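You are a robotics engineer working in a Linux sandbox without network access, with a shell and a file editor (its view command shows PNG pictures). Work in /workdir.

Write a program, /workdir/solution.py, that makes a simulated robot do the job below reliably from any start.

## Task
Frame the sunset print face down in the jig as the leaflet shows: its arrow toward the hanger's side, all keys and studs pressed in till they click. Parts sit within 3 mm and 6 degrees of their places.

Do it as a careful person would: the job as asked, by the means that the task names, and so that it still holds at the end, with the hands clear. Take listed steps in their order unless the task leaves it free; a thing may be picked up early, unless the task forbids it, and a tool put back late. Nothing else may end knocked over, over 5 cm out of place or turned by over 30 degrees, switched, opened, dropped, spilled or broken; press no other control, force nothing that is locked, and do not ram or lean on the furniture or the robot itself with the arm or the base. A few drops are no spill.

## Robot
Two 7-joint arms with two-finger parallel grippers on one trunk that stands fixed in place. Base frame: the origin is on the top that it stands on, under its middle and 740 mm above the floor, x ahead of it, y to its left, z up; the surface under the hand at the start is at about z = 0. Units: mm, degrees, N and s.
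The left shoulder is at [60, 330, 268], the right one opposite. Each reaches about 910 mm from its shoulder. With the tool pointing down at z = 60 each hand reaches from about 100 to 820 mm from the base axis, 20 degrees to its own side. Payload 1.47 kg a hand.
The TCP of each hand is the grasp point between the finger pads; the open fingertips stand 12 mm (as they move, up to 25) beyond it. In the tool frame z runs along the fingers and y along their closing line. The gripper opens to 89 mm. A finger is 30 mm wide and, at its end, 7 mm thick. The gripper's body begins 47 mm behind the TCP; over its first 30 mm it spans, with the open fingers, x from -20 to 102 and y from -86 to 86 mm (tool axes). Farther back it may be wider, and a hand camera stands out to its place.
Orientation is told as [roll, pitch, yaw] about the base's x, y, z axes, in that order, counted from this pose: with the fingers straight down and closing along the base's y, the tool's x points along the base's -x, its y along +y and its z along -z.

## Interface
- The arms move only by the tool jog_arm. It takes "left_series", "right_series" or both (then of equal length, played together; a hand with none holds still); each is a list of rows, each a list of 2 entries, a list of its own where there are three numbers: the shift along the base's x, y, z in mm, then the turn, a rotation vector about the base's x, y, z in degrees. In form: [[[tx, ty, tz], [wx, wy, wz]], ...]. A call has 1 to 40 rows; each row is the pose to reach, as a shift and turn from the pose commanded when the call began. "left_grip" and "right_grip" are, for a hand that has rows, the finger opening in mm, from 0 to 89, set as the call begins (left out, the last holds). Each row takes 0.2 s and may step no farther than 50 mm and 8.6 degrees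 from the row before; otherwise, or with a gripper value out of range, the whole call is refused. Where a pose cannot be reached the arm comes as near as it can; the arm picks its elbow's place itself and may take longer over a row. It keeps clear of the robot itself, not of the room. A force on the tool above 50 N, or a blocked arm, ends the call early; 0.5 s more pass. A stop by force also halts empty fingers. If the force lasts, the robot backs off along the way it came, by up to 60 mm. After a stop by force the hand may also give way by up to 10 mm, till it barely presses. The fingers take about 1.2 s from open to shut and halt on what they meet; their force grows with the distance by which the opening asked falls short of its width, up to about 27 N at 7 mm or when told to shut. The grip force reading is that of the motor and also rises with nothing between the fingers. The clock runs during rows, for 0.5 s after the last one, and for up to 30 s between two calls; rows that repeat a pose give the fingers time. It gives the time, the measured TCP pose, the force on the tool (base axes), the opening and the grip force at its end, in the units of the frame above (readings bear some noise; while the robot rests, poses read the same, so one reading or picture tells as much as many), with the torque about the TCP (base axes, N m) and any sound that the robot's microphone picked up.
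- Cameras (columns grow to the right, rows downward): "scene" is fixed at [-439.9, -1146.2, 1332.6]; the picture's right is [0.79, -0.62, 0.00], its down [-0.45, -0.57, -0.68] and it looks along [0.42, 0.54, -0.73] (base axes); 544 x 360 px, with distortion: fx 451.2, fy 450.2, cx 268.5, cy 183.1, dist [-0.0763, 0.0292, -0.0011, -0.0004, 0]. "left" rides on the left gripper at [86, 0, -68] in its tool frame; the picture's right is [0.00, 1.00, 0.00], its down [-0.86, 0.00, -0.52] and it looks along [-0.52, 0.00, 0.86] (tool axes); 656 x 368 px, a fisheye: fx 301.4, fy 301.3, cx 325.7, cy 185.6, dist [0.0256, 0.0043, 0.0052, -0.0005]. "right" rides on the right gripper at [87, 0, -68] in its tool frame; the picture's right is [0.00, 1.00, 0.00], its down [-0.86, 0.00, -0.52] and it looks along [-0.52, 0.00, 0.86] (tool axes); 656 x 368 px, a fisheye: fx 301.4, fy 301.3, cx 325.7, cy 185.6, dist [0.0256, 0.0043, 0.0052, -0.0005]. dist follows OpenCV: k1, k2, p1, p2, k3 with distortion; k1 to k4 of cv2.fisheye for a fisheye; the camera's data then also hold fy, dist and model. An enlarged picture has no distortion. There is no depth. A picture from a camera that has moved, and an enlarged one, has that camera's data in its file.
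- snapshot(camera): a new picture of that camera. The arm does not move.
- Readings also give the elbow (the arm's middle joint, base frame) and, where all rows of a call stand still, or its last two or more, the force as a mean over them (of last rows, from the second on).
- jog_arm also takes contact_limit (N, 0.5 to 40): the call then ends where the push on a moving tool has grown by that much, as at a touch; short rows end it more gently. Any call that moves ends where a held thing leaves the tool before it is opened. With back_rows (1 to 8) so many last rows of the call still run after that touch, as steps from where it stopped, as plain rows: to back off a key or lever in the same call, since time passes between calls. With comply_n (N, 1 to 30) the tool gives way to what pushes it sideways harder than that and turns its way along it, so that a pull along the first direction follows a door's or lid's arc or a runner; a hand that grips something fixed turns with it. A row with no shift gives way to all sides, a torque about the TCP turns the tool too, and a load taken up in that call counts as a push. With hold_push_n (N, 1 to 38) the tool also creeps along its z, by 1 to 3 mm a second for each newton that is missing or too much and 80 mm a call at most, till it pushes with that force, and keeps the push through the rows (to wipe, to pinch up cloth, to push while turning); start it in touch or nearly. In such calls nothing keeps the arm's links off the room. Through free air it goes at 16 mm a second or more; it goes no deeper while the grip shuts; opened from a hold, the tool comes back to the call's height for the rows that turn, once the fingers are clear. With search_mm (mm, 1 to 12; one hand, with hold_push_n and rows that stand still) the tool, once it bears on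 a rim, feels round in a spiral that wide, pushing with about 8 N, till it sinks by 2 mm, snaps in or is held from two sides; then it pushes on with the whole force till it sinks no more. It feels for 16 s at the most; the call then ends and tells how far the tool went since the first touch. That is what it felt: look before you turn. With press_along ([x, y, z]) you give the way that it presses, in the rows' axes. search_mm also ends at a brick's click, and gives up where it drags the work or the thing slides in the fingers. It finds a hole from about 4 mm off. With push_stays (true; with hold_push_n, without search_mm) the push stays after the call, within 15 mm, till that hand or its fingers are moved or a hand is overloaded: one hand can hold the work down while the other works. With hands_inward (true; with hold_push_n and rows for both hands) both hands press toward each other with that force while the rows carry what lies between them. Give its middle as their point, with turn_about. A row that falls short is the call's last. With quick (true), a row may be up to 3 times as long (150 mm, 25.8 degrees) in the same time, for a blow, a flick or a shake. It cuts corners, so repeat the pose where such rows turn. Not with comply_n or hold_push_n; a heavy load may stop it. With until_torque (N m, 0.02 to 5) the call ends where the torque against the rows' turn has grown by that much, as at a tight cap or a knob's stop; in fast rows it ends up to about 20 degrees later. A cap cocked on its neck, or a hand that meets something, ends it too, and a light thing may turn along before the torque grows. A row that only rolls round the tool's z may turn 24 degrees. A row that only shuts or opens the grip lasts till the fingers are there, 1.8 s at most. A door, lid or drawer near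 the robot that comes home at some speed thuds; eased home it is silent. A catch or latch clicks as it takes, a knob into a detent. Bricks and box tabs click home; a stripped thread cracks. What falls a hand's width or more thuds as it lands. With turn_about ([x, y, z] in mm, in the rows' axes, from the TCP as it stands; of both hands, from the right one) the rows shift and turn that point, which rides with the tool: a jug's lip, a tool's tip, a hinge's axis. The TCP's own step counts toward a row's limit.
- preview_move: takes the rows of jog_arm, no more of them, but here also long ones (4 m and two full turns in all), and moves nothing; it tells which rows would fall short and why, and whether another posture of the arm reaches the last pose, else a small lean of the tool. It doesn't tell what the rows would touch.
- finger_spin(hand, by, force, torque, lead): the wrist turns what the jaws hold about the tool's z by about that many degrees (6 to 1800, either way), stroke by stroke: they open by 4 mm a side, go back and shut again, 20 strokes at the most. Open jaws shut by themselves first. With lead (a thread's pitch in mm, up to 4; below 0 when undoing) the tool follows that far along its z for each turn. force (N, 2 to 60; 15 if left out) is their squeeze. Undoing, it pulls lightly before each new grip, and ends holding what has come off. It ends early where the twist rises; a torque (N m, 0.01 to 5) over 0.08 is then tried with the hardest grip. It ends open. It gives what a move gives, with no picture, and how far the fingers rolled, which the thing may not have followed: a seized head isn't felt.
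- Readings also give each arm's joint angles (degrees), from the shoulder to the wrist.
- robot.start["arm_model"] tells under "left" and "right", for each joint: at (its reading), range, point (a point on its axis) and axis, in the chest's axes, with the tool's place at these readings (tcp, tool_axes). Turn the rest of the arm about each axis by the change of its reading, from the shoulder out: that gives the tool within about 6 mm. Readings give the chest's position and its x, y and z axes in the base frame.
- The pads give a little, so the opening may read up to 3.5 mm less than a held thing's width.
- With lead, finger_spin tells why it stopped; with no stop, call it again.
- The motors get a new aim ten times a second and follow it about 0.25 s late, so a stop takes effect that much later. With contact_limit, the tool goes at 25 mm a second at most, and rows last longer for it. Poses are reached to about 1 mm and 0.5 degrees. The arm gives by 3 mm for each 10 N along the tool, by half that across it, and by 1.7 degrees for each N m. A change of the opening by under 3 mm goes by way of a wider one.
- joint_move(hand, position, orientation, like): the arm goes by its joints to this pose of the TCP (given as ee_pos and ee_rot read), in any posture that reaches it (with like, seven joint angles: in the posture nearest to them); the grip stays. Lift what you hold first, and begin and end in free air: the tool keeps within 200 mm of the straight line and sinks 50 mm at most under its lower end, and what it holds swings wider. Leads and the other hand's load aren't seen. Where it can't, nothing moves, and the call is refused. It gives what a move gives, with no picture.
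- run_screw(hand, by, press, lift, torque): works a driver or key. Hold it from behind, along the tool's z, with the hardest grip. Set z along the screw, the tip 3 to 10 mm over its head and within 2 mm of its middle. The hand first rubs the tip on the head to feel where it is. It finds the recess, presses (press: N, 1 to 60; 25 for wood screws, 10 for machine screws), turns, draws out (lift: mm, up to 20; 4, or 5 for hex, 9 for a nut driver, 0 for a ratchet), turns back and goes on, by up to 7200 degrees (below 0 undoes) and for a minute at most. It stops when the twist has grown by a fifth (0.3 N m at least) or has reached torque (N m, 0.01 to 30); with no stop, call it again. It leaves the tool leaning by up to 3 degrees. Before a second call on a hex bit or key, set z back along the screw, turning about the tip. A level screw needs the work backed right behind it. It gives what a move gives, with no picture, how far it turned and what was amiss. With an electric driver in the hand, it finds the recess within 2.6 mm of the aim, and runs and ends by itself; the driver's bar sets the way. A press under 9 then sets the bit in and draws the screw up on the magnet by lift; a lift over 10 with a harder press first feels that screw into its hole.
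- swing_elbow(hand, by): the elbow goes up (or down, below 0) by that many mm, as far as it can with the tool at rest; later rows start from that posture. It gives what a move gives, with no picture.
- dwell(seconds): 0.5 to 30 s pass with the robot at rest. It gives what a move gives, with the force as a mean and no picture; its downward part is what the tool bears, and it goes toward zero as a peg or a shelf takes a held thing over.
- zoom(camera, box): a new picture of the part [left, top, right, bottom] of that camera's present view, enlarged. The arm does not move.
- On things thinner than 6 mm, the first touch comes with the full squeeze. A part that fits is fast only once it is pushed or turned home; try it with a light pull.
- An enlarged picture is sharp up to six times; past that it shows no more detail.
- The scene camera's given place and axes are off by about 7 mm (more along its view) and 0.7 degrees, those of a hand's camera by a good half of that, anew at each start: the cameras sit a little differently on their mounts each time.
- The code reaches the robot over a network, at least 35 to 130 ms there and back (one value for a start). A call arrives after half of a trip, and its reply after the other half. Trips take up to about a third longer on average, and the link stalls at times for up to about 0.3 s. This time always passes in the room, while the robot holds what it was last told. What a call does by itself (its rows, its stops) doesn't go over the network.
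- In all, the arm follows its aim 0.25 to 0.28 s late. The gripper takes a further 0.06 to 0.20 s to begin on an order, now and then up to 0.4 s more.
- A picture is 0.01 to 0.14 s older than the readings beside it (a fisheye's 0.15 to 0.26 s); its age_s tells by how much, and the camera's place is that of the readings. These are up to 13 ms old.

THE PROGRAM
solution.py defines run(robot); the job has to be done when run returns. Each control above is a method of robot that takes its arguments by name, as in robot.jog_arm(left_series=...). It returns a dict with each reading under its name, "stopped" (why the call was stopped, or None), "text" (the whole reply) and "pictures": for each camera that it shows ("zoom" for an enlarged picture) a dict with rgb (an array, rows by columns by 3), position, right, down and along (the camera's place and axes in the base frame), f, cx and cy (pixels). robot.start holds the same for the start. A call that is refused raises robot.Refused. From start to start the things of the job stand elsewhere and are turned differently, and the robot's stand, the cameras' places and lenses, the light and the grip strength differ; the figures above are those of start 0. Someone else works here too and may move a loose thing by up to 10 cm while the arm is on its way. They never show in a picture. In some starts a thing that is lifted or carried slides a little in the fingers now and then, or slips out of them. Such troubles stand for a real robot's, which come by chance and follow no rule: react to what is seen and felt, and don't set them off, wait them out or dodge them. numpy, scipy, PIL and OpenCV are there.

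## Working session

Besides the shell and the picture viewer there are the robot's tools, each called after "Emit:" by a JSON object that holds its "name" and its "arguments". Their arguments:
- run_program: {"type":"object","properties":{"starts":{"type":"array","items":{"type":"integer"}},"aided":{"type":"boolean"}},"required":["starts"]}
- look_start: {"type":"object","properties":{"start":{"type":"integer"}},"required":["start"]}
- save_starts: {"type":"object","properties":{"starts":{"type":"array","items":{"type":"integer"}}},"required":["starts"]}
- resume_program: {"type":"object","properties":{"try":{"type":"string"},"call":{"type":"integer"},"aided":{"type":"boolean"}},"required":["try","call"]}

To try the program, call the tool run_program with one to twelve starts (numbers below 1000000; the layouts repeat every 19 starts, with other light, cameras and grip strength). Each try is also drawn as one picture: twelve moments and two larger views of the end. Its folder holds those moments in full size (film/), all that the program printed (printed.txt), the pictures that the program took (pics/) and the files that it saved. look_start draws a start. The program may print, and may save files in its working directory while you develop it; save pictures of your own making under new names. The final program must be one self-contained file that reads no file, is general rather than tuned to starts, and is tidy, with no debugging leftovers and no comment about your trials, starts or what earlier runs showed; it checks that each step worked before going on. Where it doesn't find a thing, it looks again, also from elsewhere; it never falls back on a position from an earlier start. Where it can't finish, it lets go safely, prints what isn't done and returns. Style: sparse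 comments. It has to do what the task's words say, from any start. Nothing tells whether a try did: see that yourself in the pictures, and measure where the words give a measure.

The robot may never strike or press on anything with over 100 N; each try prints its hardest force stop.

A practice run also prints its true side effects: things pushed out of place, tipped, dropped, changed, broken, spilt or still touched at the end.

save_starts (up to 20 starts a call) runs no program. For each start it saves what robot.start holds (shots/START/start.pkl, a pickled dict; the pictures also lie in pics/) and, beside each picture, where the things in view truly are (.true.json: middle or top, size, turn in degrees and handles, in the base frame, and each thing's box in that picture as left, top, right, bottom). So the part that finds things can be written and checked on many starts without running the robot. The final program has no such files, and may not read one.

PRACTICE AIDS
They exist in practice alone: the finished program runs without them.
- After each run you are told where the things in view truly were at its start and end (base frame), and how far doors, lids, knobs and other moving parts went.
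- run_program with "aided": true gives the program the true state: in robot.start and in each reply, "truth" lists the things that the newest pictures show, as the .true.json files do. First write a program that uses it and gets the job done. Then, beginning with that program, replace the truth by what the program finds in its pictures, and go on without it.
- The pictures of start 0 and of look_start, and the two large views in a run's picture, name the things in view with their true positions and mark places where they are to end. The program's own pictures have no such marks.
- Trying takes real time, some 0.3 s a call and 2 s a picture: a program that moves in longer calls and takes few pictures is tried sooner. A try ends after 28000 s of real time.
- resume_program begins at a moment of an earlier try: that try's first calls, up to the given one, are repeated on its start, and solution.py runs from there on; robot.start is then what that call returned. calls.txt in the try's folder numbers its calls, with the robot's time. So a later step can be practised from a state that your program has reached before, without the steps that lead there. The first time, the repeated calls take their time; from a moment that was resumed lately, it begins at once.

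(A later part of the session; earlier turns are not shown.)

```bash
cd /workdir && cat src/c_vision.py
```

```text
# ---------------------------------------------------------------- fitting shapes to pictures

# Tests on log(R/G) and log(G/B), both counted from the mat's.
COLOURS = {
    "mat": lambda r, y: (abs(r) < 0.04) & (abs(y) < 0.05),
    "white": lambda r, y: (abs(r - 0.08) < 0.045) & (abs(y - 0.02) < 0.05),
    "cream": lambda r, y: (abs(r - 0.11) < 0.045) & (abs(y - 0.13) < 0.055),
    "walnut": lambda r, y: (r > 0.16) & (r < 0.55) & (r - y > 0.03),
    "board": lambda r, y: (abs(r - 0.32) < 0.07) & (abs(r - y - 0.07) < 0.05),
    "brass": lambda r, y: (y - r > 0.19) & (y > 0.3) & (r > 0.04) & (r < 0.6),
    "red": lambda r, y: (r > 0.5) & (r - y > 0.36),
}


class View:
    """An enlarged picture of a hand's camera."""

    def __init__(self, picture, hand):
        self.rgb = cv2.GaussianBlur(np.float32(picture["rgb"]), (0, 0), 0.8)
        self.f, self.centre = picture["f"], np.array([picture["cx"], picture["cy"]])
        self.hand, self.tool, self.blockers = hand, hand.tool, fingers(hand.tool, hand.opening)
        self.tint = -np.diff(np.log(cv2.GaussianBlur(self.rgb, (0, 0), 1.0) + 4), axis=2)
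        self.filtered = {}

    @property
    def camera(self):
        return self.tool @ self.hand.mount

    def pixels(self, points, camera=None):
        q = apply(inv(self.camera if camera is None else camera), points)
        return q[..., :2] / np.maximum(q[..., 2:], 1.0) * self.f + self.centre

    def on_level(self, pixels, z):
        flat = (np.asarray(pixels, float) - self.centre) / self.f
        C = self.camera
        rays = flat @ C[:3, :2].T + C[:3, 2]
        return C[:3, 3] + rays * (z - C[2, 3]) / np.minimum(rays[..., 2:], -1e-3)

    def mask(self, colour):
        if colour == "glass":
            return cv2.dilate(np.float32(self.only(colour).rgb[..., 0] > 40), disc(7))
        red, yellow = np.moveaxis(self.tint - self.hand.grey, 2, 0)
        return np.float32(COLOURS[colour](red, yellow))

    def scale(self, point):
        """Pixels per mm at a point."""
        return self.f / max(apply(inv(self.camera), point)[2], 1.0)

    def shows(self, points, others=(), border=4):
        uv = self.pixels(points)
        seen = ((uv > border) & (uv < np.array(self.rgb.shape[1::-1]) - border - 1)).all(1)
        for shape, T in [*others, *self.blockers]:
            back = inv(T)
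            seen &= ~shape.hides(apply(back, points), apply(back, self.camera[:3, 3]), 0.3 if shape is FINGER else -0.3)
        return seen

    def green_lines(self):
        """Thin green lines, which is how the edges of glass look."""
        level = cv2.GaussianBlur(np.sqrt(self.rgb + 8), (0, 0), 0.8)
        green, warm = (cv2.morphologyEx(level @ np.float32(mix), cv2.MORPH_TOPHAT, disc(15)) for mix in ((-0.4, 1, -0.6), (1, 0, -1)))
        return (green > 1.6 * np.percentile(green, 80)) & (cv2.dilate(warm, disc(3)) < 0.5)

    def only(self, colour):
        """A copy that shows nothing but the larger patches of one colour."""
        if colour not in self.filtered:
            patches = np.uint8(self.green_lines() if colour == "glass" else self.mask(colour))
            _, labels, boxes, _ = cv2.connectedComponentsWithStats(patches)
            patches = np.float32(patches * (boxes[:, 2:4].max(1) > 25)[labels])
            self.filtered[colour] = copy.copy(self)
            self.filtered[colour].rgb = cv2.GaussianBlur(np.dstack([100 * patches] * 3), (0, 0), 0.8)
        return self.filtered[colour]


def disc(size):
    return cv2.getStructuringElement(cv2.MORPH_ELLIPSE, (size, size))


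def camera_pose(picture):
    T = np.eye(4)
    T[:3] = np.column_stack([picture[k] for k in ("right", "down", "along", "position")])
    return T


def sample(image, uv):
    uv = np.float32(uv)
    return cv2.remap(image, uv[..., 0], uv[..., 1], cv2.INTER_LINEAR, borderMode=cv2.BORDER_REPLICATE)


def find_edges(view, shape, T, reach, others=()):
    """Looks across each seen edge of the shape, up to reach mm, for the picture's edge."""
    points, ways = shape.outline(apply(inv(T), view.camera[:3, 3]))
    seen = view.shows(apply(T, points), others)
    points, ways = points[seen], ways[seen]
    if not len(points):
        return points, np.zeros((0, 2)), np.zeros(0), np.zeros(0)
    uv = view.pixels(apply(T, points))
    way = unit(view.pixels(apply(T, points + 0.1 * ways)) - uv)
    normal = way[:, ::-1] * (1, -1)
    scale = view.scale(T[:3, 3])
    span = max(2.5, reach * scale)
    steps = np.arange(-int(span) - 2, int(span) + 3, 0.5)
    line = uv[:, None] + normal[:, None] * steps[:, None]
    profile = np.mean([sample(view.rgb, line + way[:, None] * s * max(1.0, 0.3 * scale)) for s in range(-2, 3)], axis=0)
    profile = np.sqrt(profile + 8)
    profile = 2.5 * profile - 1.5 * profile.mean(2, keepdims=True)
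    slope = norm(np.gradient(profile, axis=1), axis=2) * 2
    peak = (slope[:, 1:-1] >= slope[:, :-2]) & (slope[:, 1:-1] > slope[:, 2:])
    score = peak * slope[:, 1:-1] * np.exp(-(steps[1:-1] / span) ** 2)
    rows, best = np.arange(len(uv)), score.argmax(1) + 1
    a, b, c = (slope[rows, best + k] for k in (-1, 0, 1))
    offset = steps[best] + 0.25 * np.clip((a - c) / np.minimum(a - 2 * b + c, -1e-6), -1, 1)
    weight = np.clip((b - 0.03) / 0.15, 0, 1) * (score.max(1) > 0)
    return points, normal, (uv * normal).sum(1) + offset, weight


def solve(misses, weights, tolerance, prior, x):
    """Robust Gauss-Newton on misses(x), counted in tolerances, beside the plain residuals prior(x)."""
    def slopes(f, value):
        return np.column_stack([(f(x + 1e-3 * e) - value) * 1e3 for e in np.eye(len(x))])

    r, p = misses(x), prior(x)
    J, P = slopes(misses, r), slopes(prior, p)
    step = np.zeros(len(x))
    for _ in range(5):
        w = 0.3 * weights / tolerance ** 2 / (1 + ((r + J @ step) / tolerance) ** 2) ** 2
        step = -np.linalg.solve(J.T @ (J * w[:, None]) + P.T @ P, J.T @ (w * r) + P.T @ p)
    return x + step


LYING = (20, 20, 0.05, 0.05, 0.05, 20)
FREE = (10, 10, 10, 20, 20, 20)


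def fit(shape, guess, views, slack=LYING, reach=3.0, others=(), axes=np.eye(3)):
    """Fits a shape's edges to the views. slack: how far it may shift and turn from the guess, about axes.

    Gives the pose and the share of its seen edges that the pictures bear out."""
    x = np.zeros(6)
    share = 0.0
    scales = [v.scale(guess[:3, 3]) for v in views]

    def moved(x):
        return nudged(guess, np.r_[axes @ x[:3], axes @ x[3:]])

    def misses(x):
        T = moved(x)
        return np.concatenate([(v.pixels(apply(T, p)) * n).sum(1) - d for v, (p, n, d, _) in zip(views, found)])

    for span in np.geomspace(reach, 0.4, 6 if reach > 1 else 3):
        found = [find_edges(v, shape, moved(x), span, others) for v in views]
        weights = np.concatenate([e[3] for e in found])
        if len(weights) < 10:
            return guess, 0.0
        scale = np.concatenate([np.full(len(e[3]), s) for e, s in zip(found, scales)])
        x = solve(misses, weights, np.maximum(1.2, 0.7 * span * scale), lambda x: x / slack, x)
        share = np.mean(weights * (np.abs(misses(x)) < np.maximum(1.0, 0.3 * scale)))
    return moved(x), share


def seek(shape, guesses, views, enough, **options):
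    """The best fit from several guesses."""
    best = guesses[0], 0.0
    for guess in guesses:
        best = max(best, fit(shape, guess, views, **options), key=lambda found: found[1])
        if best[1] >= enough:
            break
    return best


def calibrate(hand, jig, views):
    """Finds how the camera sits on the hand, and the jig's pose, from several views of the jig."""
    seen = []
    for view in views:
        offsets = sorted(itertools.product((0, -8, 8), (0, -8, 8), (0, -8, 8, -16, 16)), key=lambda d: norm(d[:2]))
        guesses = [shifted(jig, view.camera[:3, :3] @ d) for d in offsets]
        seen.append(seek(JIG, guesses, [view], 0.85, slack=(10, 10, 10, 0.7, 0.7, 5), reach=7)[0])

    def misses(x):
        mount, T = hand.mount @ nudged(np.eye(4), x[:6]), nudged(jig, x[6:])
        return np.concatenate([(v.pixels(apply(T, p), v.tool @ mount) * n).sum(1) - d
                               for v, (p, n, d, _) in zip(views, found)])

    x, slack = np.zeros(12), np.array([4, 4, 8, 0.5, 0.5, 0.5, 20, 20, 0.03, 0.02, 0.02, 10])
    found = [find_edges(v, JIG, T, 0.8) for v, T in zip(views, seen)]
    for tolerance in (60, 20, 8, 3, 1.5):
        x = solve(misses, np.concatenate([e[3] for e in found]), tolerance, lambda x: x / slack, x)
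    return hand.mount @ nudged(np.eye(4), x[:6]), nudged(jig, x[6:]), np.mean(np.abs(misses(x)) < 1.2)
```

```bash
cd /workdir && cat src/d_find.py src/e_hand.py
```

```text
# ---------------------------------------------------------------- finding things

def patch(colour, z, *outlines):
    """Points on a shape that have a colour."""
    points = []
    for outline in map(np.float32, outlines):
        low, high = outline.min(0), outline.max(0)
        step = max(2.0, np.sqrt(np.prod(high - low) / 1500))
        points += [(x, y, z) for x in np.arange(low[0], high[0], step) for y in np.arange(low[1], high[1], step)
                   if cv2.pointPolygonTest(outline, (float(x), float(y)), True) > 1]
    return colour, np.array(points, float)


def mirrored(*outlines):
    return [np.array(o) * (x, y) for o in outlines for x in (1, -1) for y in (1, -1)]


PATCHES = {
    JIG: [patch("red", 7, *mirrored(rectangle(105.5, 117.5, 27.5, 67.5), rectangle(77.5, 105.5, 55.5, 67.5)))],
    LONG_RAIL: [patch("walnut", 9, [(-105, -13), (105, -13), (79, 13), (-79, 13)])],
    SHORT_RAIL: [patch("walnut", 9, [(-55, -13), (55, -13), (29, 13), (-29, 13)])],
    MOUNT: [patch("cream", 0, *mirrored(rectangle(0, 78, 17, 28), rectangle(67, 78, 0, 17))),
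            patch("cream", 0, rectangle(67, 78, -17, 17), rectangle(-78, -67, -17, 17))],
    PRINT: [patch("white", 0, rectangle(-78, -46, -28, 28), rectangle(60, 78, -28, 28),
                  rectangle(-20, 60, 12, 28), rectangle(-20, 60, -28, -12)), patch("red", 0, ARROW)],
    BACKING: [patch("board", 0, rectangle(-78, 78, -28, 9), rectangle(-78, -25, 9, 28), rectangle(25, 78, 9, 28)),
              patch("brass", 2, rectangle(-22, 22, 12, 21))],
    PANE: [("glass", along(edges, 1.0)[0] - (0, 0, 1)) for edges in (PANE.edges[:4], PANE.edges[1:4:2])],
}
CHART = np.dstack(np.meshgrid(np.arange(-40, 700, 2.0), np.arange(-580, 700, 2.0), indexing="ij"))


def learn_grey(hand, views):
    """Takes the bluest large surface ahead of the robot, the mat, as this camera's grey."""
    points = prism(CHART[110:270:3, 120:460:3].reshape(-1, 2), MAT_TOP)
    tints = np.vstack([sample(v.tint, v.pixels(points)[None])[0][v.shows(points)] for v in views])
    warmth = tints.sum(1)
    hand.grey = np.median(tints[warmth < np.percentile(warmth, 8) + 0.05], axis=0)


class Chart:
    """Views as seen from above on one level."""

    def __init__(self, views, z, others):
        points = np.dstack([CHART, np.full(CHART.shape[:2], z)])
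        coarse = points[::3, ::3]
        self.views, self.pixels = views, [view.pixels(points) for view in views]
        seen = [np.float32(view.shows(coarse.reshape(-1, 3), others)).reshape(coarse.shape[:2]) for view in views]
        self.seen = np.array([cv2.resize(s, CHART.shape[1::-1]) > 0.99 for s in seen])

    def of(self, image_of):
        images = [sample(image_of(view), uv) for view, uv in zip(self.views, self.pixels)]
        return np.float32((self.seen * images).sum(0) / np.maximum(self.seen.sum(0), 1))


def stamp(points, yaw, half):
    image = np.zeros((2 * half + 1,) * 2, np.float32)
    cells = np.round(apply(pose(yaw=yaw), points)[:, :2] / 2).astype(int) + half
    image[cells[:, 0], cells[:, 1]] = 1
    return image


def best_spots(score_at, yaws, count, z):
    scores = [score_at(yaw) for yaw in yaws]
    top, which = np.max(scores, axis=0), np.argmax(scores, axis=0)
    spots = []
    for _ in range(count):
        i, j = np.unravel_index(top.argmax(), top.shape)
        if top[i, j] > 0.15:
            spots.append(pose((*CHART[i, j], z), yaws[which[i, j]]))
        cv2.circle(top, (int(j), int(i)), 10, -1, -1)
    return spots


def colour_spots(shape, chart, z, count):
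    """Poses at which the colours look most like the shape."""
    maps = [chart.of(lambda view, c=colour: view.mask(c)) for colour, _ in PATCHES[shape]]

    def score_at(yaw):
        score = 0
        for colours, (_, points) in zip(maps, PATCHES[shape]):
            inside = cv2.morphologyEx(stamp(points, yaw, int(shape.radius / 2) + 8), cv2.MORPH_CLOSE, np.ones((2, 2)))
            ring = cv2.dilate(inside, np.ones((13, 13))) - cv2.dilate(inside, np.ones((7, 7)))
            kernel = (inside / inside.sum() - 0.6 * ring / ring.sum()) / len(maps)
            score = score + cv2.filter2D(colours, -1, kernel, borderType=cv2.BORDER_CONSTANT)
        return score

    return best_spots(score_at, range(0, 360, 4), count, z)


def find_mat(views):
    grey = Chart(views, MAT_TOP, [(STAND, pose())]).of(lambda view: view.mask("mat")) > 0.5
    grey = cv2.morphologyEx(cv2.morphologyEx(np.uint8(grey), cv2.MORPH_CLOSE, np.ones((3, 3))), cv2.MORPH_OPEN, np.ones((5, 5)))
    blobs = sorted(cv2.findContours(grey, cv2.RETR_EXTERNAL, cv2.CHAIN_APPROX_NONE)[0], key=cv2.contourArea)
    if not blobs:
        raise Trouble("the mat was not seen")
    corners = cv2.boxPoints(cv2.minAreaRect(np.float32(CHART[blobs[-1][:, 0, 1], blobs[-1][:, 0, 0]])))
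    T = pose((*corners.mean(0), 0), (heading(corners[1] - corners[0]) + 45) % 90 - 45)
    spare = (175, 350) - apply(inv(T), prism(corners, 0)).max(0)[:2]
    T, share = seek(MAT, [T] + [T @ pose((*spare * corner, 0)) for corner in CORNERS], views, 0.6, reach=12)
    if share < 0.2:
        raise Trouble("the mat was not seen")
    return T


def find_jig(views, others):
    for guess in colour_spots(JIG, Chart(views, JIG_TOP + 7, others), JIG_TOP, 3):
        T, share = fit(JIG, guess, views, reach=6, others=others)
        if share > 0.2 and coloured(JIG, T, views) > 0.5:
            return T
    raise Trouble("the jig was not seen")


def coloured(shape, T, views, others=()):
    """The share of the shape's seen surface that has its colour; glass shows it only from the side."""
    shares = [1.0]
    for colour, points in PATCHES[shape]:
        points = apply(T, points[::3])
        hits = np.concatenate([sample(v.mask(colour), v.pixels(points)[None])[0][v.shows(points, others)] for v in views])
        shares.append(hits.mean() * (2 if shape is PANE else 1) if len(hits) > 5 else 0.0)
    return min(shares)


def silhouette(view, things, corner, size, zoom=1.0):
    image = np.zeros(size, np.uint8)
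    for shape, T in things:
        for solid in shape.solids:
            uv = np.clip((view.pixels(apply(T, solid.corners)) - corner) * zoom, -3000, 3000)
            cv2.fillConvexPoly(image, cv2.convexHull(np.int32(uv * 16)), 1, shift=4)
    return image > 0


class Glint:
    """The brass that one view shows round a point."""

    def __init__(self, view, point):
        self.view = view
        self.zoom = 2.5 / view.scale(point)
        self.corner = view.pixels(point) - 60 / self.zoom
        uv = np.dstack(np.meshgrid(np.arange(120), np.arange(120))) / self.zoom + self.corner
        self.open = ~self.drawn(view.blockers) & ((uv > 0) & (uv < np.array(view.rgb.shape[1::-1]) - 1)).all(2)
        brass = cv2.morphologyEx(np.uint8(sample(view.mask("brass"), uv) > 0.5), cv2.MORPH_OPEN, np.ones((2, 2)))
        blobs = cv2.findContours(brass, cv2.RETR_EXTERNAL, cv2.CHAIN_APPROX_SIMPLE)[0]
        blobs = [b for b in blobs if cv2.pointPolygonTest(b, (60, 60), True) > -20]
        self.brass = (cv2.drawContours(brass * 0, blobs, -1, 1, -1) > 0) & self.open

    def drawn(self, things):
        return silhouette(self.view, things, self.corner, (120, 120), self.zoom)

    def overlap(self, shape, T):
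        drawn = self.drawn([(shape, T)]) & self.open
        return (drawn & self.brass).sum() / max((drawn | self.brass).sum(), 1)

    def offset(self, shape, T):
        """Pixels from the shape's silhouette to the brass."""
        drawn = self.drawn([(shape, T)]) & self.open
        if not drawn.any() or not self.brass.any():
            return np.zeros(2)
        return (np.argwhere(self.brass).mean(0) - np.argwhere(drawn).mean(0))[::-1] / self.zoom

    def centred(self, shape, T):
        uv = self.view.pixels(T[:3, 3]) + self.offset(shape, T)
        return shifted(T, self.view.on_level(uv, T[2, 3]) - T[:3, 3])


def brass_spots(view):
    """Pixels in the middle of brass blobs of about a key's or stud's size."""
    brass = cv2.morphologyEx(np.uint8(view.mask("brass")), cv2.MORPH_OPEN, np.ones((3, 3)))
    spots = []
    for blob in cv2.findContours(brass, cv2.RETR_EXTERNAL, cv2.CHAIN_APPROX_NONE)[0]:
        inside = np.float32(np.argwhere(cv2.drawContours(brass * 0, [blob], -1, 1, -1))[:, ::-1])
        area = len(inside) / view.scale(view.on_level(inside.mean(0), 15)) ** 2
        if blob.min() < 2 or (blob.max((0, 1)) > np.array(brass.shape[::-1]) - 3).any():
            continue
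        if 120 < area < 680:
            spots.append(inside.mean(0))
        elif 680 <= area < 1300:
            side = (inside - inside.mean(0)) @ np.linalg.eigh(np.cov(inside.T))[1][:, 1] > 0
            spots += [inside[side].mean(0), inside[~side].mean(0)]
    return spots


RESTING = ([(KEY, pose(yaw=a, pitch=p, roll=r)) for a in range(0, 180, 15) for p, r in ((0, 0), (0, 90), (90, 0))]
           + [(STUD, pose()), (STUD, pose(pitch=180))] + [(STUD, pose(yaw=a, pitch=90)) for a in range(0, 360, 20)])
LEANING = ([(KEY, pose(yaw=a, pitch=p, roll=r)) for a in range(0, 180, 20) for p in (-40, -20, 0, 20, 40)
            for r in range(-80, 100, 20)]
           + [(STUD, pose(yaw=a, pitch=p)) for a in range(0, 360, 24) for p in (25, 50, 70, 115, 145)])


def resting_on(shape, T, z):
    return raised(T, z - apply(T, shape.corners)[:, 2].min())


def fit_brass(shape, guess, glints, slack, others=(), reach=1.5):
    """Fits a key or stud; the score counts both its edges and its silhouette."""
    T, share = fit(shape, guess, [g.view for g in glints], slack, reach, others)
    overlap = np.mean([g.overlap(shape, T) for g in glints])
    return 0.5 * share + 0.5 * np.clip((overlap - 0.65) / 0.28, -1, 1), shape, T


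def identify_brass(view, uv, views, ground, others=()):
    """Score, shape and pose of the key or stud at a pixel. ground gives the height of what lies under a point."""
    floor = ground(view.on_level(uv, 15))
    floor = ground(view.on_level(uv, floor + 9))
    point = view.on_level(uv, floor + 9)
    floors = {round(float(ground(point + (x, y, 0)))) for x in (-14, 0, 14) for y in (-14, 0, 14)}
    views = [view] + [v for v in views if v is not view and v.shows(point + block(-9, 9, -9, 9, 0, 5), others).all()]
    glints = [Glint(v, point) for v in views[:3]]

    def best(guesses, count, slack):
        guesses = [(shape, glints[0].centred(shape, T)) for shape, T in guesses]
        guesses.sort(key=lambda g: -sum(glint.overlap(*g) for glint in glints))
        return max((fit_brass(*g, glints, slack, others) for g in guesses[:count]), key=lambda f: f[0])

    found = best([(s, resting_on(s, shifted(T, point), z)) for s, T in RESTING for z in floors], 5, LYING)
    if found[0] < (0.85 if len(floors) > 1 else 0.6):
        leaning = best([(s, resting_on(s, shifted(T, point), min(floors))) for s, T in LEANING], 8, (5, 5, 2, 15, 15, 15))
        if leaning[0] > found[0] + 0.08:
            return leaning
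    return found


# ---------------------------------------------------------------- the hands

PLAIN = [40, -45, -35, 126, -25, 95, 25]  # a posture from which an arm can fold up close to its base


class Hand:
    def __init__(self, robot, side):
        self.robot, self.side, self.sign = robot, side, 1 if side == "left" else -1
        self.shoulder = np.array([60.0, 330 * self.sign, 0])
        self.clicked = False
        self.read(robot.start)
        self.aim, self.asked = self.tool, self.opening
        self.lens = robot.start["pictures"][side]
        self.mount = inv(self.tool) @ camera_pose(self.lens)
        self.grey = None

    def read(self, reply):
        roll, pitch, yaw = reply[f"{self.side}_ee_rot"]
        self.tool = pose(reply[f"{self.side}_ee_pos"], yaw, pitch, roll) @ DOWN
        self.opening, self.force = reply[f"{self.side}_opening"], np.array(reply[f"{self.side}_force"])
        joints = reply[f"{self.side}_joint angles"]
        self.wrist, self.elbow = self.sign * joints[6], reply[f"{self.side}_elbow"][2]
        self.askew = max(abs(joints[2] - PLAIN[2]), abs(joints[0]) - 60, abs(joints[4]) - 60)
        self.text = reply["text"]
        self.clicked |= "heard" in self.text and ("snap" in self.text or "click" in self.text)

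    def rows(self, poses):
        rows, turn = [], np.zeros(3)
        for step in (between(self.aim, T) for T in poses):
            turn = min(step[3:], step[3:] - 360 * unit(step[3:]), key=lambda v, last=turn: norm(v - last))
            rows.append([step[:3].tolist(), turn.tolist()])
        return rows

    def play(self, poses, grip=None, **options):
        """Runs through the poses and tells whether the hand came to the last one."""
        if grip is not None and grip != self.asked:
            options[f"{self.side}_grip"] = self.asked = float(grip)
        while poses:
            part = list(itertools.takewhile(lambda T: norm(between(self.aim, T)[3:]) < 150, poses[:40]))
            reply = self.robot.jog_arm(**{f"{self.side}_series": self.rows(part)}, **options)
            self.read(reply)
            move = between(self.aim, part[-1])[:3]
            self.aim, poses = part[-1], poses[len(part):]
            options.pop(f"{self.side}_grip", None)
            miss = between(self.aim, self.tool)
            if "row's line" in self.text:
                self.aim = shifted(self.aim, unit(move) * (unit(move) @ miss[:3]))
                return False
            if reply["stopped"] or norm(miss) > 7:
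                self.aim = self.tool
                if "left the tool" in self.text:
                    raise Slip("a part slipped out of the fingers")
                return False
        return True

    def learn(self, gain):
        """Takes part of what the resting hand is off by as a lasting offset of its aim."""
        miss = between(self.aim, self.tool)
        self.aim = nudged(self.aim, np.r_[gain * miss[:3], (norm(miss[3:]) > 0.55) * 0.7 * miss[3:]])

    def twist(self, T):
        """How far the wrist is turned from the middle of its range at a pose."""
        return wrap(tool_angles(T)[0] - heading(T[:3, 3] - self.shoulder) - 180)

    def strain(self, T):
        """How awkward a pose near the table is for this arm."""
        wrist = apply(T, WRIST)
        own, other = (norm((wrist - self.shoulder * (1, side, 1))[:2]) for side in (1, -1))
        stretch = np.hypot(own - 76, wrist[2] - 268)
        if own < 165 or stretch > 600 or other < 125 or abs(self.twist(T)) > 168:
            return np.inf
        return max(0, 215 - own, 215 - other) / 9 + max(0, stretch - 480) / 45 + (self.twist(T) / 125) ** 4

    def way(self, A, B, step=42.0):
        """Poses from A to B that keep off the arm's own base and within the wrist's range."""
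        ends = np.array([T[:3, 3] - self.shoulder for T in (A, B)])
        angles = np.array([[self.twist(T), *tool_angles(T)[1:]] for T in (A, B)])
        if A is self.aim:
            angles[0, 0] = self.wrist + wrap(angles[0, 0] - self.wrist)
        nearest = min(230, *norm(ends[:, :2], axis=1))
        for count in itertools.count(1 + int(max(norm(ends[1] - ends[0]) / step, norm(between(A, B)[3:]) / 8))):
            poses = [A]
            for t in np.arange(1, count + 1) / count:
                p, (twist, pitch, roll) = (1 - t, t) @ ends, (1 - t, t) @ angles
                p[:2] *= max(1.0, nearest / norm(p[:2]))
                poses.append(pose(p + self.shoulder, twist + heading(p) + 180, pitch, roll) @ DOWN)
            steps = np.array([between(*pair) for pair in zip(poses, poses[1:])])
            if norm(steps[:, :3], axis=1).max() < 49 and norm(steps[:, 3:], axis=1).max() < 8:
                return poses[1:]

    def legs(self, stops, step=42.0):
        return [self.way(*pair, step) for pair in zip([self.aim, *stops], stops)]

    def reaches(self, stops):
        poses = [T for leg in self.legs(stops) for T in leg[::-4][::-1]]
        try:
            reply = self.robot.preview_move(**{f"{self.side}_series": self.rows(poses)})
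        except self.robot.Refused:
            return False
        return "fall short" not in reply["text"]

    def go(self, *stops, grip=None, step=42.0, rest=2):
        poses = [T for leg in self.legs(stops, step) for T in leg + leg[-1:]][:-1]
        last = between(stops[-1], ([self.aim] + poses)[-2])
        poses[-1:] = [nudged(stops[-1], last * share) for share in (0.3, 0.08, 0.02)[:3 * rest]] + [stops[-1]] * (1 + rest)
        if not self.play(poses, grip):
            raise Trouble(f"the {self.side} hand was held up on its way")

    def unwind(self, stops):
        """Goes by the stops to free air and takes a plain posture there."""
        self.play([T for leg in self.legs(stops) for T in leg])
        if self.tool[2, 3] > stops[-1][2, 3] - 80:
            self.read(self.robot.joint_move(hand=self.side, position=stops[-1][:3, 3].tolist(),
                                            orientation=tool_angles(stops[-1])[::-1].tolist(), like=PLAIN))
            self.aim = self.tool

    def lift_elbow(self):
        if self.elbow < 420:
            self.read(self.robot.swing_elbow(hand=self.side, by=520 - self.elbow))

    def line(self, target, step):
        move = between(self.aim, target)
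        count = 1 + int(max(norm(move[:3]) / step, norm(move[3:]) / 5))
        return [nudged(self.aim, move * k / count) for k in range(1, count + 1)]

    def settle(self, target, tolerance=0.4):
        """Corrects the hand's place in free air till it reads within the tolerance."""
        for attempt in range(12):
            if not self.play(self.line(target, 5)):
                raise Trouble(f"the {self.side} hand was held up")
            if norm(between(self.tool, target)[:3] * (1, 1, 0.4)) < tolerance + 0.025 * attempt:
                return
            self.learn(0.35)

    def rise(self, height):
        self.play(self.line(raised(self.aim, 6), 4) + [raised(self.aim, z) for z in np.linspace(12, height, 3)] + [raised(self.aim, height)])
        if norm(between(self.aim, self.tool)) > 2.5:
            self.learn(1.0)

    def feel(self, target, limit, step=3.0):
        """Goes straight to a pose and tells whether it came there without a touch."""
        return self.play(self.line(target, step), contact_limit=limit)

    def grip(self, opening):
        self.play([self.aim], opening)

    def zoom(self, box):
        picture = self.robot.zoom(camera=self.side, box=[int(v) for v in box])["pictures"]["zoom"]
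        return View(picture, self)

    def look(self, points):
        """A picture that takes in the points as far as it can."""
        q = apply(inv(self.tool @ self.mount), points)
        angle = np.arctan2(norm(q[:, :2], axis=1), q[:, 2])[:, None]
        uv = unit(q[:, :2]) * angle * (1 + self.lens["dist"][0] * angle ** 2) * self.lens["f"] + (self.lens["cx"], self.lens["cy"])
        size = np.array(self.lens["rgb"].shape[1::-1])
        half = int(np.clip(np.ptp(uv, axis=0).max() / 2 + 6, 30, size[1] / 2))
        middle = np.int32(np.clip((uv.min(0) + uv.max(0)) / 2, half, size - half))
        return self.zoom([*(middle - half), *(middle + half)])

    def viewpoint(self, point, distance, twist, pitch=0.0):
        T = pose(yaw=heading(point - self.shoulder) + 180 + twist, pitch=pitch) @ DOWN
        return shifted(T, point - apply(T, self.mount[:3, 3] + distance * unit(np.array([-0.4, 0, 1]))))
```

```bash
cd /workdir && cat src/f_bench.py src/g_plan.py
```

```text
# ---------------------------------------------------------------- what lies where

class Relief:
    """The heights of things over the table, in cells of 1 mm."""
    CORNER, SIZE = np.array([-300, -850]), np.array([1200, 1700])

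    def __init__(self, things):
        self.sharp = np.zeros(self.SIZE, np.float32)
        for shape, T in things:
            for solid in shape.solids:
                rim = self.cells(apply(T, solid.corners))
                low = rim.min(0)
                inside = np.zeros(np.ptp(rim, axis=0) + 1, np.uint8)
                cells = np.argwhere(cv2.fillConvexPoly(inside, cv2.convexHull((rim - low)[:, ::-1].copy()), 1)) + low
                planes = solid.planes @ inv(T)
                planes = planes[planes[:, 2] > 0.2]
                top = (-((cells + self.CORNER) @ planes[:, :2].T + planes[:, 3]) / planes[:, 2]).min(1)
                self.sharp[tuple(cells.T)] = np.maximum(self.sharp[tuple(cells.T)], top)
        self.wide = cv2.dilate(self.sharp, disc(5))

    def cells(self, points):
        return np.int32(np.clip(points[..., :2] - self.CORNER + 0.5, 0, self.SIZE - 1))

    def height(self, points):
        return self.sharp[tuple(np.moveaxis(self.cells(points), -1, 0))]

    def lift(self, points):
        """How far a cloud of points has to rise to be clear of everything."""
        return (self.wide[tuple(np.moveaxis(self.cells(points), -1, 0))] - points[..., 2]).max(-1)

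    def rest(self, shape, T):
        """How a rail or sheet comes to lie at the place and heading of T."""
        sole = SOLES[shape]
        flat = pose(apply(T, sole[0] * (0, 0, 1)) * (1, 1, 0), heading(T[:3, 0]))
        plane = np.column_stack([sole[:, :2], np.ones(len(sole))])
        a, b, z = linprog((0, 0, 1), -plane, -self.height(apply(flat, sole)), bounds=[(-1, 1), (-1, 1), (0, None)]).x
        return flat @ pose((0, 0, z - sole[0, 2] * norm((a, b, 1))), 0, *np.degrees(np.arctan((-a, b))))


SOLES = {shape: patch(None, shape.corners[:, 2].min(), cv2.convexHull(np.float32(shape.corners[:, :2]))[:, 0])[1]
         for shape in RAILS + SHEETS}
SOLES[MOUNT] = SOLES[MOUNT][(abs(SOLES[MOUNT][:, :2]) > (67, 17)).any(1)]


class Thing:
    def __init__(self, shape, T, sure=True):
        self.shape, self.T, self.sure = shape, T, sure
        self.failures = 0

    @property
    def place(self):
        return self.T[:3, 3]


def showing(views, shape, T, others, least=0.3):
    """The three views that show the most of a thing."""
    if shape in SOLES:
        points = apply(T, prism(SOLES[shape][::9, :2], shape.corners[:, 2].max()))
    else:
        points = T[:3, 3] + prism(circle(0, 0, 13, 8), 7)
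    shares = [view.shows(points, others).mean() for view in views]
    return [views[k] for k in np.argsort(shares)[::-1][:3] if shares[k] > least]


def locate(shape, guess, views, relief, others):
    """Score and pose of a rail or sheet that lies about where guessed."""
    views = showing(views, shape, relief.rest(shape, guess), others)
    if not views:
        return 0.0, guess

    def refined(rough):
        free, free_share = fit(shape, rough, views, FREE, 4, others)
        T, share = fit(shape, relief.rest(shape, rough), views, others=others)
        free_share -= -0.02 if tilt(T) > 1 else 0.15 if share < 0.6 else 1
        if free_share > share:
            T, share = free, free_share
        return share * min(1.0, coloured(shape, T, views, others) / 0.7), T

    offsets = [(0, y, 0) for y in (0, 3, -3, 6, -6, 9, -9)] + [(8, 0, 0), (-8, 0, 0)]
    found = refined(seek(shape, [relief.rest(shape, guess @ pose(d)) for d in offsets], views, 0.7, reach=5, others=others)[0])
    if shape in SHEETS and found[0] < 0.8:
        for reach in (14, 14, 8):
            guess, _ = fit(shape, guess, [view.only(PATCHES[shape][0][0]) for view in views], (30,) * 6, reach, others)
        found = max(found, refined(guess), key=lambda pair: pair[0])
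    return found


def recheck(thing, views, others):
    """Score and pose of a thing that should still lie as it did."""
    slack = (*LYING[:5], 0.05) if thing.shape is STUD and abs(thing.T[2, 2]) > 0.99 else LYING
    if thing.shape in SOLES:
        T, share = fit(thing.shape, thing.T, views, slack, others=others)
        return share * min(1.0, coloured(thing.shape, T, views, others) / 0.6), T
    score, _, T = fit_brass(thing.shape, thing.T, [Glint(view, thing.place) for view in views], slack, others, 2.5)
    return score, T


class Bench:
    """What is known of the mat, the jig, the parts fitted in it and the loose ones."""

    def __init__(self, views):
        self.mat, self.fitted, self.loose = find_mat(views), [], []
        self.jig = self.mat @ pose(yaw=-90)
        self.find_jig(views)

    def tall(self):
        return [(STAND, pose()), (LEAFLET, self.mat)]

    def parts(self, without=None):
        return ([(shape, self.jig @ slot) for shape, slot in self.fitted]
                + [(thing.shape, thing.T) for thing in self.loose if thing is not without])

    def things(self, without=None):
        return [*self.tall(), (MAT, self.mat), (JIG, self.jig), *self.parts(without)]

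    def opaque(self, without=None):
        return [(shape, T) for shape, T in self.things(without) if shape is not PANE]

    def open_slots(self, shape):
        return [slot for slot in SLOTS[shape] if not any(slot is taken for _, taken in self.fitted)]

    def lying(self, shape):
        return [thing for thing in self.loose if thing.shape is shape]

    def find_jig(self, views):
        T = find_jig(views, self.tall())
        self.jig = T if T[:3, 0] @ self.jig[:3, 0] > 0 else T @ pose(yaw=180)

    def find_flat(self, shape, views):
        """Rails or sheets of a kind that the views show, the likeliest first."""
        def known(T):
            return shape in RAILS and any(
                other in RAILS and other.gap(apply(inv(place), [T[:3, 3]]) * (1, 1, 0))[0] < 1
                and abs(T[:3, 0] @ place[:3, 0]) > 0.995 and abs(apply(inv(place), T[:3, 3])[1]) < 8
                for other, place in self.things())

        def better_than(least):
            for score, T in sorted(found, key=lambda pair: -pair[0]):
                if score > least and not known(T):
                    yield Thing(shape, T, score > 0.6 and tilt(T) < 1 and norm(between(T, relief.rest(shape, T))) < 1.5)

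        relief, found = Relief(self.things()), []
        for guess in (self.mat @ raised(rest, 3) for rest in RESTS if shape in SHEETS):
            if coloured(shape, guess, views) > 0.15:
                score, T = locate(shape, guess, views, relief, self.opaque())
                found.append((score, T))
                if score > 0.55 and norm(between(guess, T)) < 3:
                    yield Thing(shape, T)
        levels, count = ((12, 26, 40), 3) if shape in SHEETS else ((25, 50), 8)
        for guesses in itertools.zip_longest(*(colour_spots(shape, Chart(views, z, self.tall()), z, count) for z in levels)):
            found += [locate(shape, T, views, relief, self.opaque()) for T in guesses if T is not None and not known(T)]
            yield from better_than(0.72)
        yield from better_than(0.45)

    def find_brass(self, views):
        """Keys and studs that the views show."""
        relief = Relief(self.things())
        spots = [(view, uv) for view in views for uv in brass_spots(view)]
        for view, uv in sorted(spots, key=lambda spot: norm(spot[0].on_level(spot[1], 15) - spot[0].camera[:3, 3])):
            golden = [(shape, T) for shape, T in self.things() if shape in (KEY, STUD, LEAFLET)]
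            golden += [(HANGER, T) for shape, T in self.things() if shape is BACKING]
            point, eye = view.on_level(uv, 0), view.camera[:3, 3]
            if norm(point) < 850 and not any(shape.hides(apply(inv(T), [point]), apply(inv(T), eye), 3) for shape, T in golden):
                score, shape, T = identify_brass(view, uv, views, relief.height, self.opaque())
                if score > 0.35:
                    yield Thing(shape, T, tilt(T) < 1 and abs(apply(T, shape.corners)[:, 2].min() - relief.height(T[:3, 3])) < 2)

    def review(self, views, held=None):
        """Forgets the loose parts that the views show to be gone, and looks for all that are missing."""
        for thing in list(self.loose):
            seen = showing(views, thing.shape, thing.T, self.opaque(thing), 0.7)
            if seen:
                score, T = recheck(thing, seen, self.opaque(thing))
                if score < 0.4 or norm(between(thing.T, T)[:3]) > 2:
                    self.loose.remove(thing)
        missing = {shape: len(self.open_slots(shape)) - len(self.lying(shape)) - (shape is held) for shape in SLOTS}
        count = len(self.loose)
        for shape in SHEETS[::-1] + RAILS:
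            for thing in itertools.islice(self.find_flat(shape, views), max(0, missing[shape])):
                self.loose.append(thing)
        if max(missing[KEY], missing[STUD]) > 0:
            for thing in self.find_brass(views):
                self.loose.append(thing)
        return self.loose[count:]

    def free_spots(self, without):
        """The roomiest places on the mat."""
        relief = Relief(self.things(without))
        room = cv2.distanceTransform(np.uint8(abs(relief.sharp - MAT_TOP) < 1.5), cv2.DIST_L2, 5)
        room = np.minimum(room, cv2.distanceTransform(np.uint8(relief.sharp < 60), cv2.DIST_L2, 5) / 3)
        spots = []
        for _ in range(3):
            i, j = np.unravel_index(room.argmax(), room.shape)
            spots.append((*(relief.CORNER + (i, j)), 0))
            cv2.circle(room, (int(j), int(i)), 60, 0, -1)
        return spots


# ---------------------------------------------------------------- planning grips and ways

# A way to take a part: frames whose y is the closing line, the width between the pads, points of the gripped face,
# the share of them that a pad should cover, places along the part, and shifts of the pad's lowest corner from there.
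Jaws = namedtuple("Jaws", "frames width face cover places shifts cost")
# Where a part may be let go, from how far above at most, and the slot that this is for.
Goal = namedtuple("Goal", "T fall cost slot")
Plan = namedtuple("Plan", "cost hand grip width margin goal")


def grid(xs, zs):
    return np.array([(x, 0, z) for x in xs for z in zs], float)


def face(xs, z0, z1):
    return grid(xs, np.linspace(z0, z1, 15)[1::2])


def turned(*angles):
    return [pose(yaw=angle) for angle in angles]


ACROSS = turned(0, 180)
ANYWHERE, OVER_LIP = grid(np.arange(-15, 16, 1.5), np.arange(-24, 7, 1.2)), grid([0], range(-1, 6))
JAWS = {
    LONG_RAIL: [Jaws(ACROSS, 26, face(range(-75, 76, 2), -4, 9), 0.14, (0, 18, -18, 36, -36, 52, -52), OVER_LIP, 0)],
    SHORT_RAIL: [Jaws(ACROSS, 26, face(range(-28, 29, 2), -4, 9), 0.37, (0, 9, -9, 22, -22), OVER_LIP, 0)],
    KEY: [Jaws(turned(90, 270), 22, face(range(-6, 7, 2), -6.4, 6.4), 0.5, (0,), ANYWHERE, 0),
          Jaws(ACROSS, 12.6, face((-11, 11), -6.4, 6.4), 0.5, (0,), ANYWHERE, 2.5),
          Jaws([pose(roll=90) @ T for T in ACROSS], 13, face(range(-10, 11, 2), -5, 5), 0.5, (0,), ANYWHERE, 0)],
    STUD: [Jaws(turned(*range(0, 360, 30)), 21.6, face((0,), -3.5, 3.5), 0.78, (0,), ANYWHERE, 0)],
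    **{sheet: [Jaws(ACROSS, 56.4, face(range(-78, 79, 2), sheet.corners[:, 2].min(), 0), 0.19, (0, 20, -20, 40, -40, 55, -55),
                    grid([0], np.arange(-10, 0, 0.25)), 0)] for sheet in SHEETS},
}


def cloud(x0, x1, y0, y1, z0, z1, step):
    """Points on the front and the two x sides of a block in the tool's frame."""
    axes = [np.linspace(a, b, 2 + int((b - a) / step)) for a, b in ((x0, x1), (y0, y1), (z0, z1))]
    points = np.stack(np.meshgrid(*axes), -1).reshape(-1, 3)
    return points[np.isin(points[:, 0], (x0, x1)) | (points[:, 2] == z1)]


@functools.cache
def finger_cloud(width, margin):
    """The room that the fingers take as each closes by the margin on a width."""
    inner, outer = width / 2, width / 2 + margin
    side = np.vstack([cloud(-15, 15, inner, outer + 7, -38, 0, 4.5), cloud(-9, 9, outer + 10, outer + 13, -38, -12, 5)])
    return np.vstack([side, side * (1, -1, 1)]) + (0, 0, finger_reach(width))


@functools.cache
def hand_cloud(width, margin):
    outer, tip = width / 2 + margin, finger_reach(width)
    return np.vstack([finger_cloud(width, margin), cloud(-16, 16, -outer - 22, outer + 22, tip - 55, tip - 38, 9),
                      cloud(-22, 22, -outer - 45, outer + 45, -77, tip - 55, 10), cloud(20, 106, -34, 34, -105, -50, 10),
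                      cloud(-45, 45, -52, 52, -170, -75, 12), cloud(-50, 50, -50, 50, -290, -170, 25)])


def leaning(T):
    """What a tool's lean costs; toward its camera it can lean least."""
    away, sideways = np.degrees(np.arcsin(np.clip(T[2, :2], -1, 1)))
    if T[2, 2] > 0 or not -30 < away < 66 or abs(sideways) > 36:
        return np.inf
    return (tilt(T @ DOWN) / 15) ** 1.5


def grips(thing, relief):
    """For each attitude of the tool on a thing: the shifts from there at which the fingers have room."""
    for jaws in JAWS[thing.shape]:
        for frame, lean, place in itertools.product(jaws.frames, range(-180, 180, 9), jaws.places):
            attitude = pose((place, 0, 15 * abs(np.sin(np.radians(lean)))), pitch=lean) @ DOWN
            grip = frame @ attitude @ pose((0, 0, -finger_reach(jaws.width)))
            tool = thing.T @ grip
            if leaning(tool) == np.inf or (thing.shape in SOLES and abs(lean) > 36):
                continue
            shifts = jaws.shifts @ attitude[:3, :3]
            on_pad = apply(inv(attitude), jaws.face) - shifts[:, None]
            inside = np.minimum(15 - abs(on_pad[..., 0]), -on_pad[..., 2])
            cover = np.clip(inside / 4 + 0.5, 0, 1).mean(1) / jaws.cover
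            costs = jaws.cost + leaning(tool) + 10 * np.maximum(0, 1 - cover) + 0.07 * abs(on_pad[..., 0].mean(1))
            firm = cover > (0.35 if thing.shape in SOLES else 0.6)
            shifts, costs, margins = shifts[firm], costs[firm], np.array([8, 5, 2.5])
            lifts = np.array([relief.lift(apply(tool, finger_cloud(jaws.width, m) + shifts[:, None])) for m in margins])
            tight = np.where(lifts < 0.3, np.maximum(0, lifts + 1.5), np.inf) + [[0], [0.6], [2]]
            free = tight.min(0) < np.inf
            if free.any():
                yield grip, jaws.width, shifts[free], (costs + tight.min(0))[free], margins[tight.argmin(0)][free]


def slot_goals(shape, slots, jig):
    """Sheets go in with one end first."""
    goals = []
    for slot in slots:
        if shape in SHEETS:
            poses = [pose(yaw=turn) @ pose((78 * end, 0, RAIL_TOP - 3), pitch=8 * end) @ pose((-78 * end, 0, np.ptp(shape.corners[:, 2])))
                     for turn in ((0, 180) if shape in (PANE, MOUNT) else (0,)) for end in (1, -1)]
        elif shape is KEY:
            poses = [slot @ pose(yaw=turn, roll=roll) for turn in (0, 180) for roll in (0, 180)]
        else:
            poses = [slot @ pose(yaw=turn) for turn in (range(0, 360, 90) if shape is STUD else (0,))]
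        goals += [Goal(jig @ T, 1.2 if shape in SHEETS else 3 if shape in RAILS else 7.8, 0, slot) for T in poses]
    return goals


# Attitudes in which a part may be put down on the mat, each with a cost for what it leaves to be done.
PUT_DOWN = {
    KEY: [(pose(pitch=pitch, roll=roll + flip), cost) for flip in (0, 180)
          for pitch, roll, cost in ((0, 0, 0), (15, 0, 2), (-15, 0, 2), (0, 15, 2), (0, -15, 2), (0, 90, 20))],
    STUD: [(pose(pitch=pitch) @ pose(yaw=turn), cost) for turn in range(0, 360, 30) for pitch, cost in ((35, 1), (51, 0), (90, 20))],
}


def mat_goals(shape, grip, spots, relief):
    goals = []
    for attitude, cost in PUT_DOWN.get(shape, [(pose(), 0)]):
        if abs((attitude @ grip)[2, 1]) < 0.15 and leaning(attitude @ grip) < np.inf:
            for (rank, spot), yaw in itertools.product(enumerate(spots), range(0, 360, 45)):
                T = pose(spot, yaw) @ resting_on(shape, attitude, MAT_TOP)
                if relief.lift(apply(T, SOLES[shape] * (1.05, 1.2, 1) if shape in SOLES else shape.corners)) < 1:
                    goals.append(Goal(T, 9, 9 + cost + rank, None))
    return goals


def release_height(goal, grip, width, relief, shifts=np.zeros((1, 3))):
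    """How far above a goal the fingers have room to open."""
    return np.maximum(0.3, relief.lift(apply(goal.T @ grip, finger_cloud(width, 4.5) + shifts[:, None])) + 0.8)


def placing_costs(goal, grip, width, relief, shifts=np.zeros((1, 3))):
    cost = goal.cost + (1.0 if goal.slot is None else 1.5) * leaning(goal.T @ grip)
    if cost == np.inf:
        return np.full(len(shifts), cost)
    up = release_height(goal, grip, width, relief, shifts)
    return np.where(up < goal.fall, cost + 0.4 * up, np.inf)


def plans(thing, hands, relief, goals_for):
    """Ways to take a thing and to bring it to a goal, the easiest first."""
    found = []
    for attitude, width, shifts, costs, margins in grips(thing, relief):
        able = [hand for hand in hands if hand.strain(thing.T @ attitude) < np.inf]
        for goal in goals_for(attitude) if able else ():
            total = costs + placing_costs(goal, attitude, width, relief, shifts)
            k = total.argmin()
            grip = attitude @ pose(shifts[k])
            tools = thing.T @ grip, raised(goal.T, goal.fall) @ grip
            if total[k] < np.inf and all(relief.lift(apply(T, hand_cloud(width, m))) < 0.4 for T, m in zip(tools, (margins[k], 4.5))):
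                found += [Plan(total[k] + sum(map(hand.strain, tools)) + 1.5 * hands.index(hand), hand, grip, width, margins[k], goal)
                          for hand in able]
    return sorted((plan for plan in found if plan.cost < np.inf), key=lambda plan: plan.cost)


def route(hand, A, B, relief, points):
    """Stops from A to B on which the points, given in the tool's frame, pass over everything."""
    def pulled(T, by):
        inward = np.array([290 - T[0, 3], np.clip(T[1, 3], -200, 200) - T[1, 3], 0])
        return [shifted(T, unit(inward) * by)] if by else []

    def level_for(T):
        placed = apply(T, points)
        return T[2, 3] + max(relief.lift(placed), 30 - placed[:, 2].min(), 270 - apply(T, WRIST)[2]) + 13

    options = []
    for first, last in sorted(itertools.product((0, 70, 140), repeat=2), key=sum):
        stops = [A, *pulled(A, first), *pulled(B, last), B]
        poses = [A] + [T for pair in zip(stops, stops[1:]) for T in hand.way(*pair, 15)]
        level = max(map(level_for, poses))
        cramped = sum(hand.strain(T) == np.inf for T in poses)
        options.append((level + 0.2 * (first + last) + 20 * cramped, level, stops))
        if not cramped and level < max(level_for(A), level_for(B)) + 25:
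            break
    _, level, stops = min(options, key=lambda option: option[0])
    return [raised(T, max(0, level - T[2, 3])) for T in stops] + [B]


def squared(held, planned):
    """A measured pose in the hand, with the gripped faces flat on the pads as planned."""
    limits = np.array([9, 0.4, 9, 0, 20, 0])
    return nudged(planned, np.clip(between(planned, held), -limits, limits))


def laden(shape, held, width):
    body = SOLES[shape][::3] if shape in SOLES else shape.corners
    return np.vstack([hand_cloud(width, 0), apply(held, body)])
```

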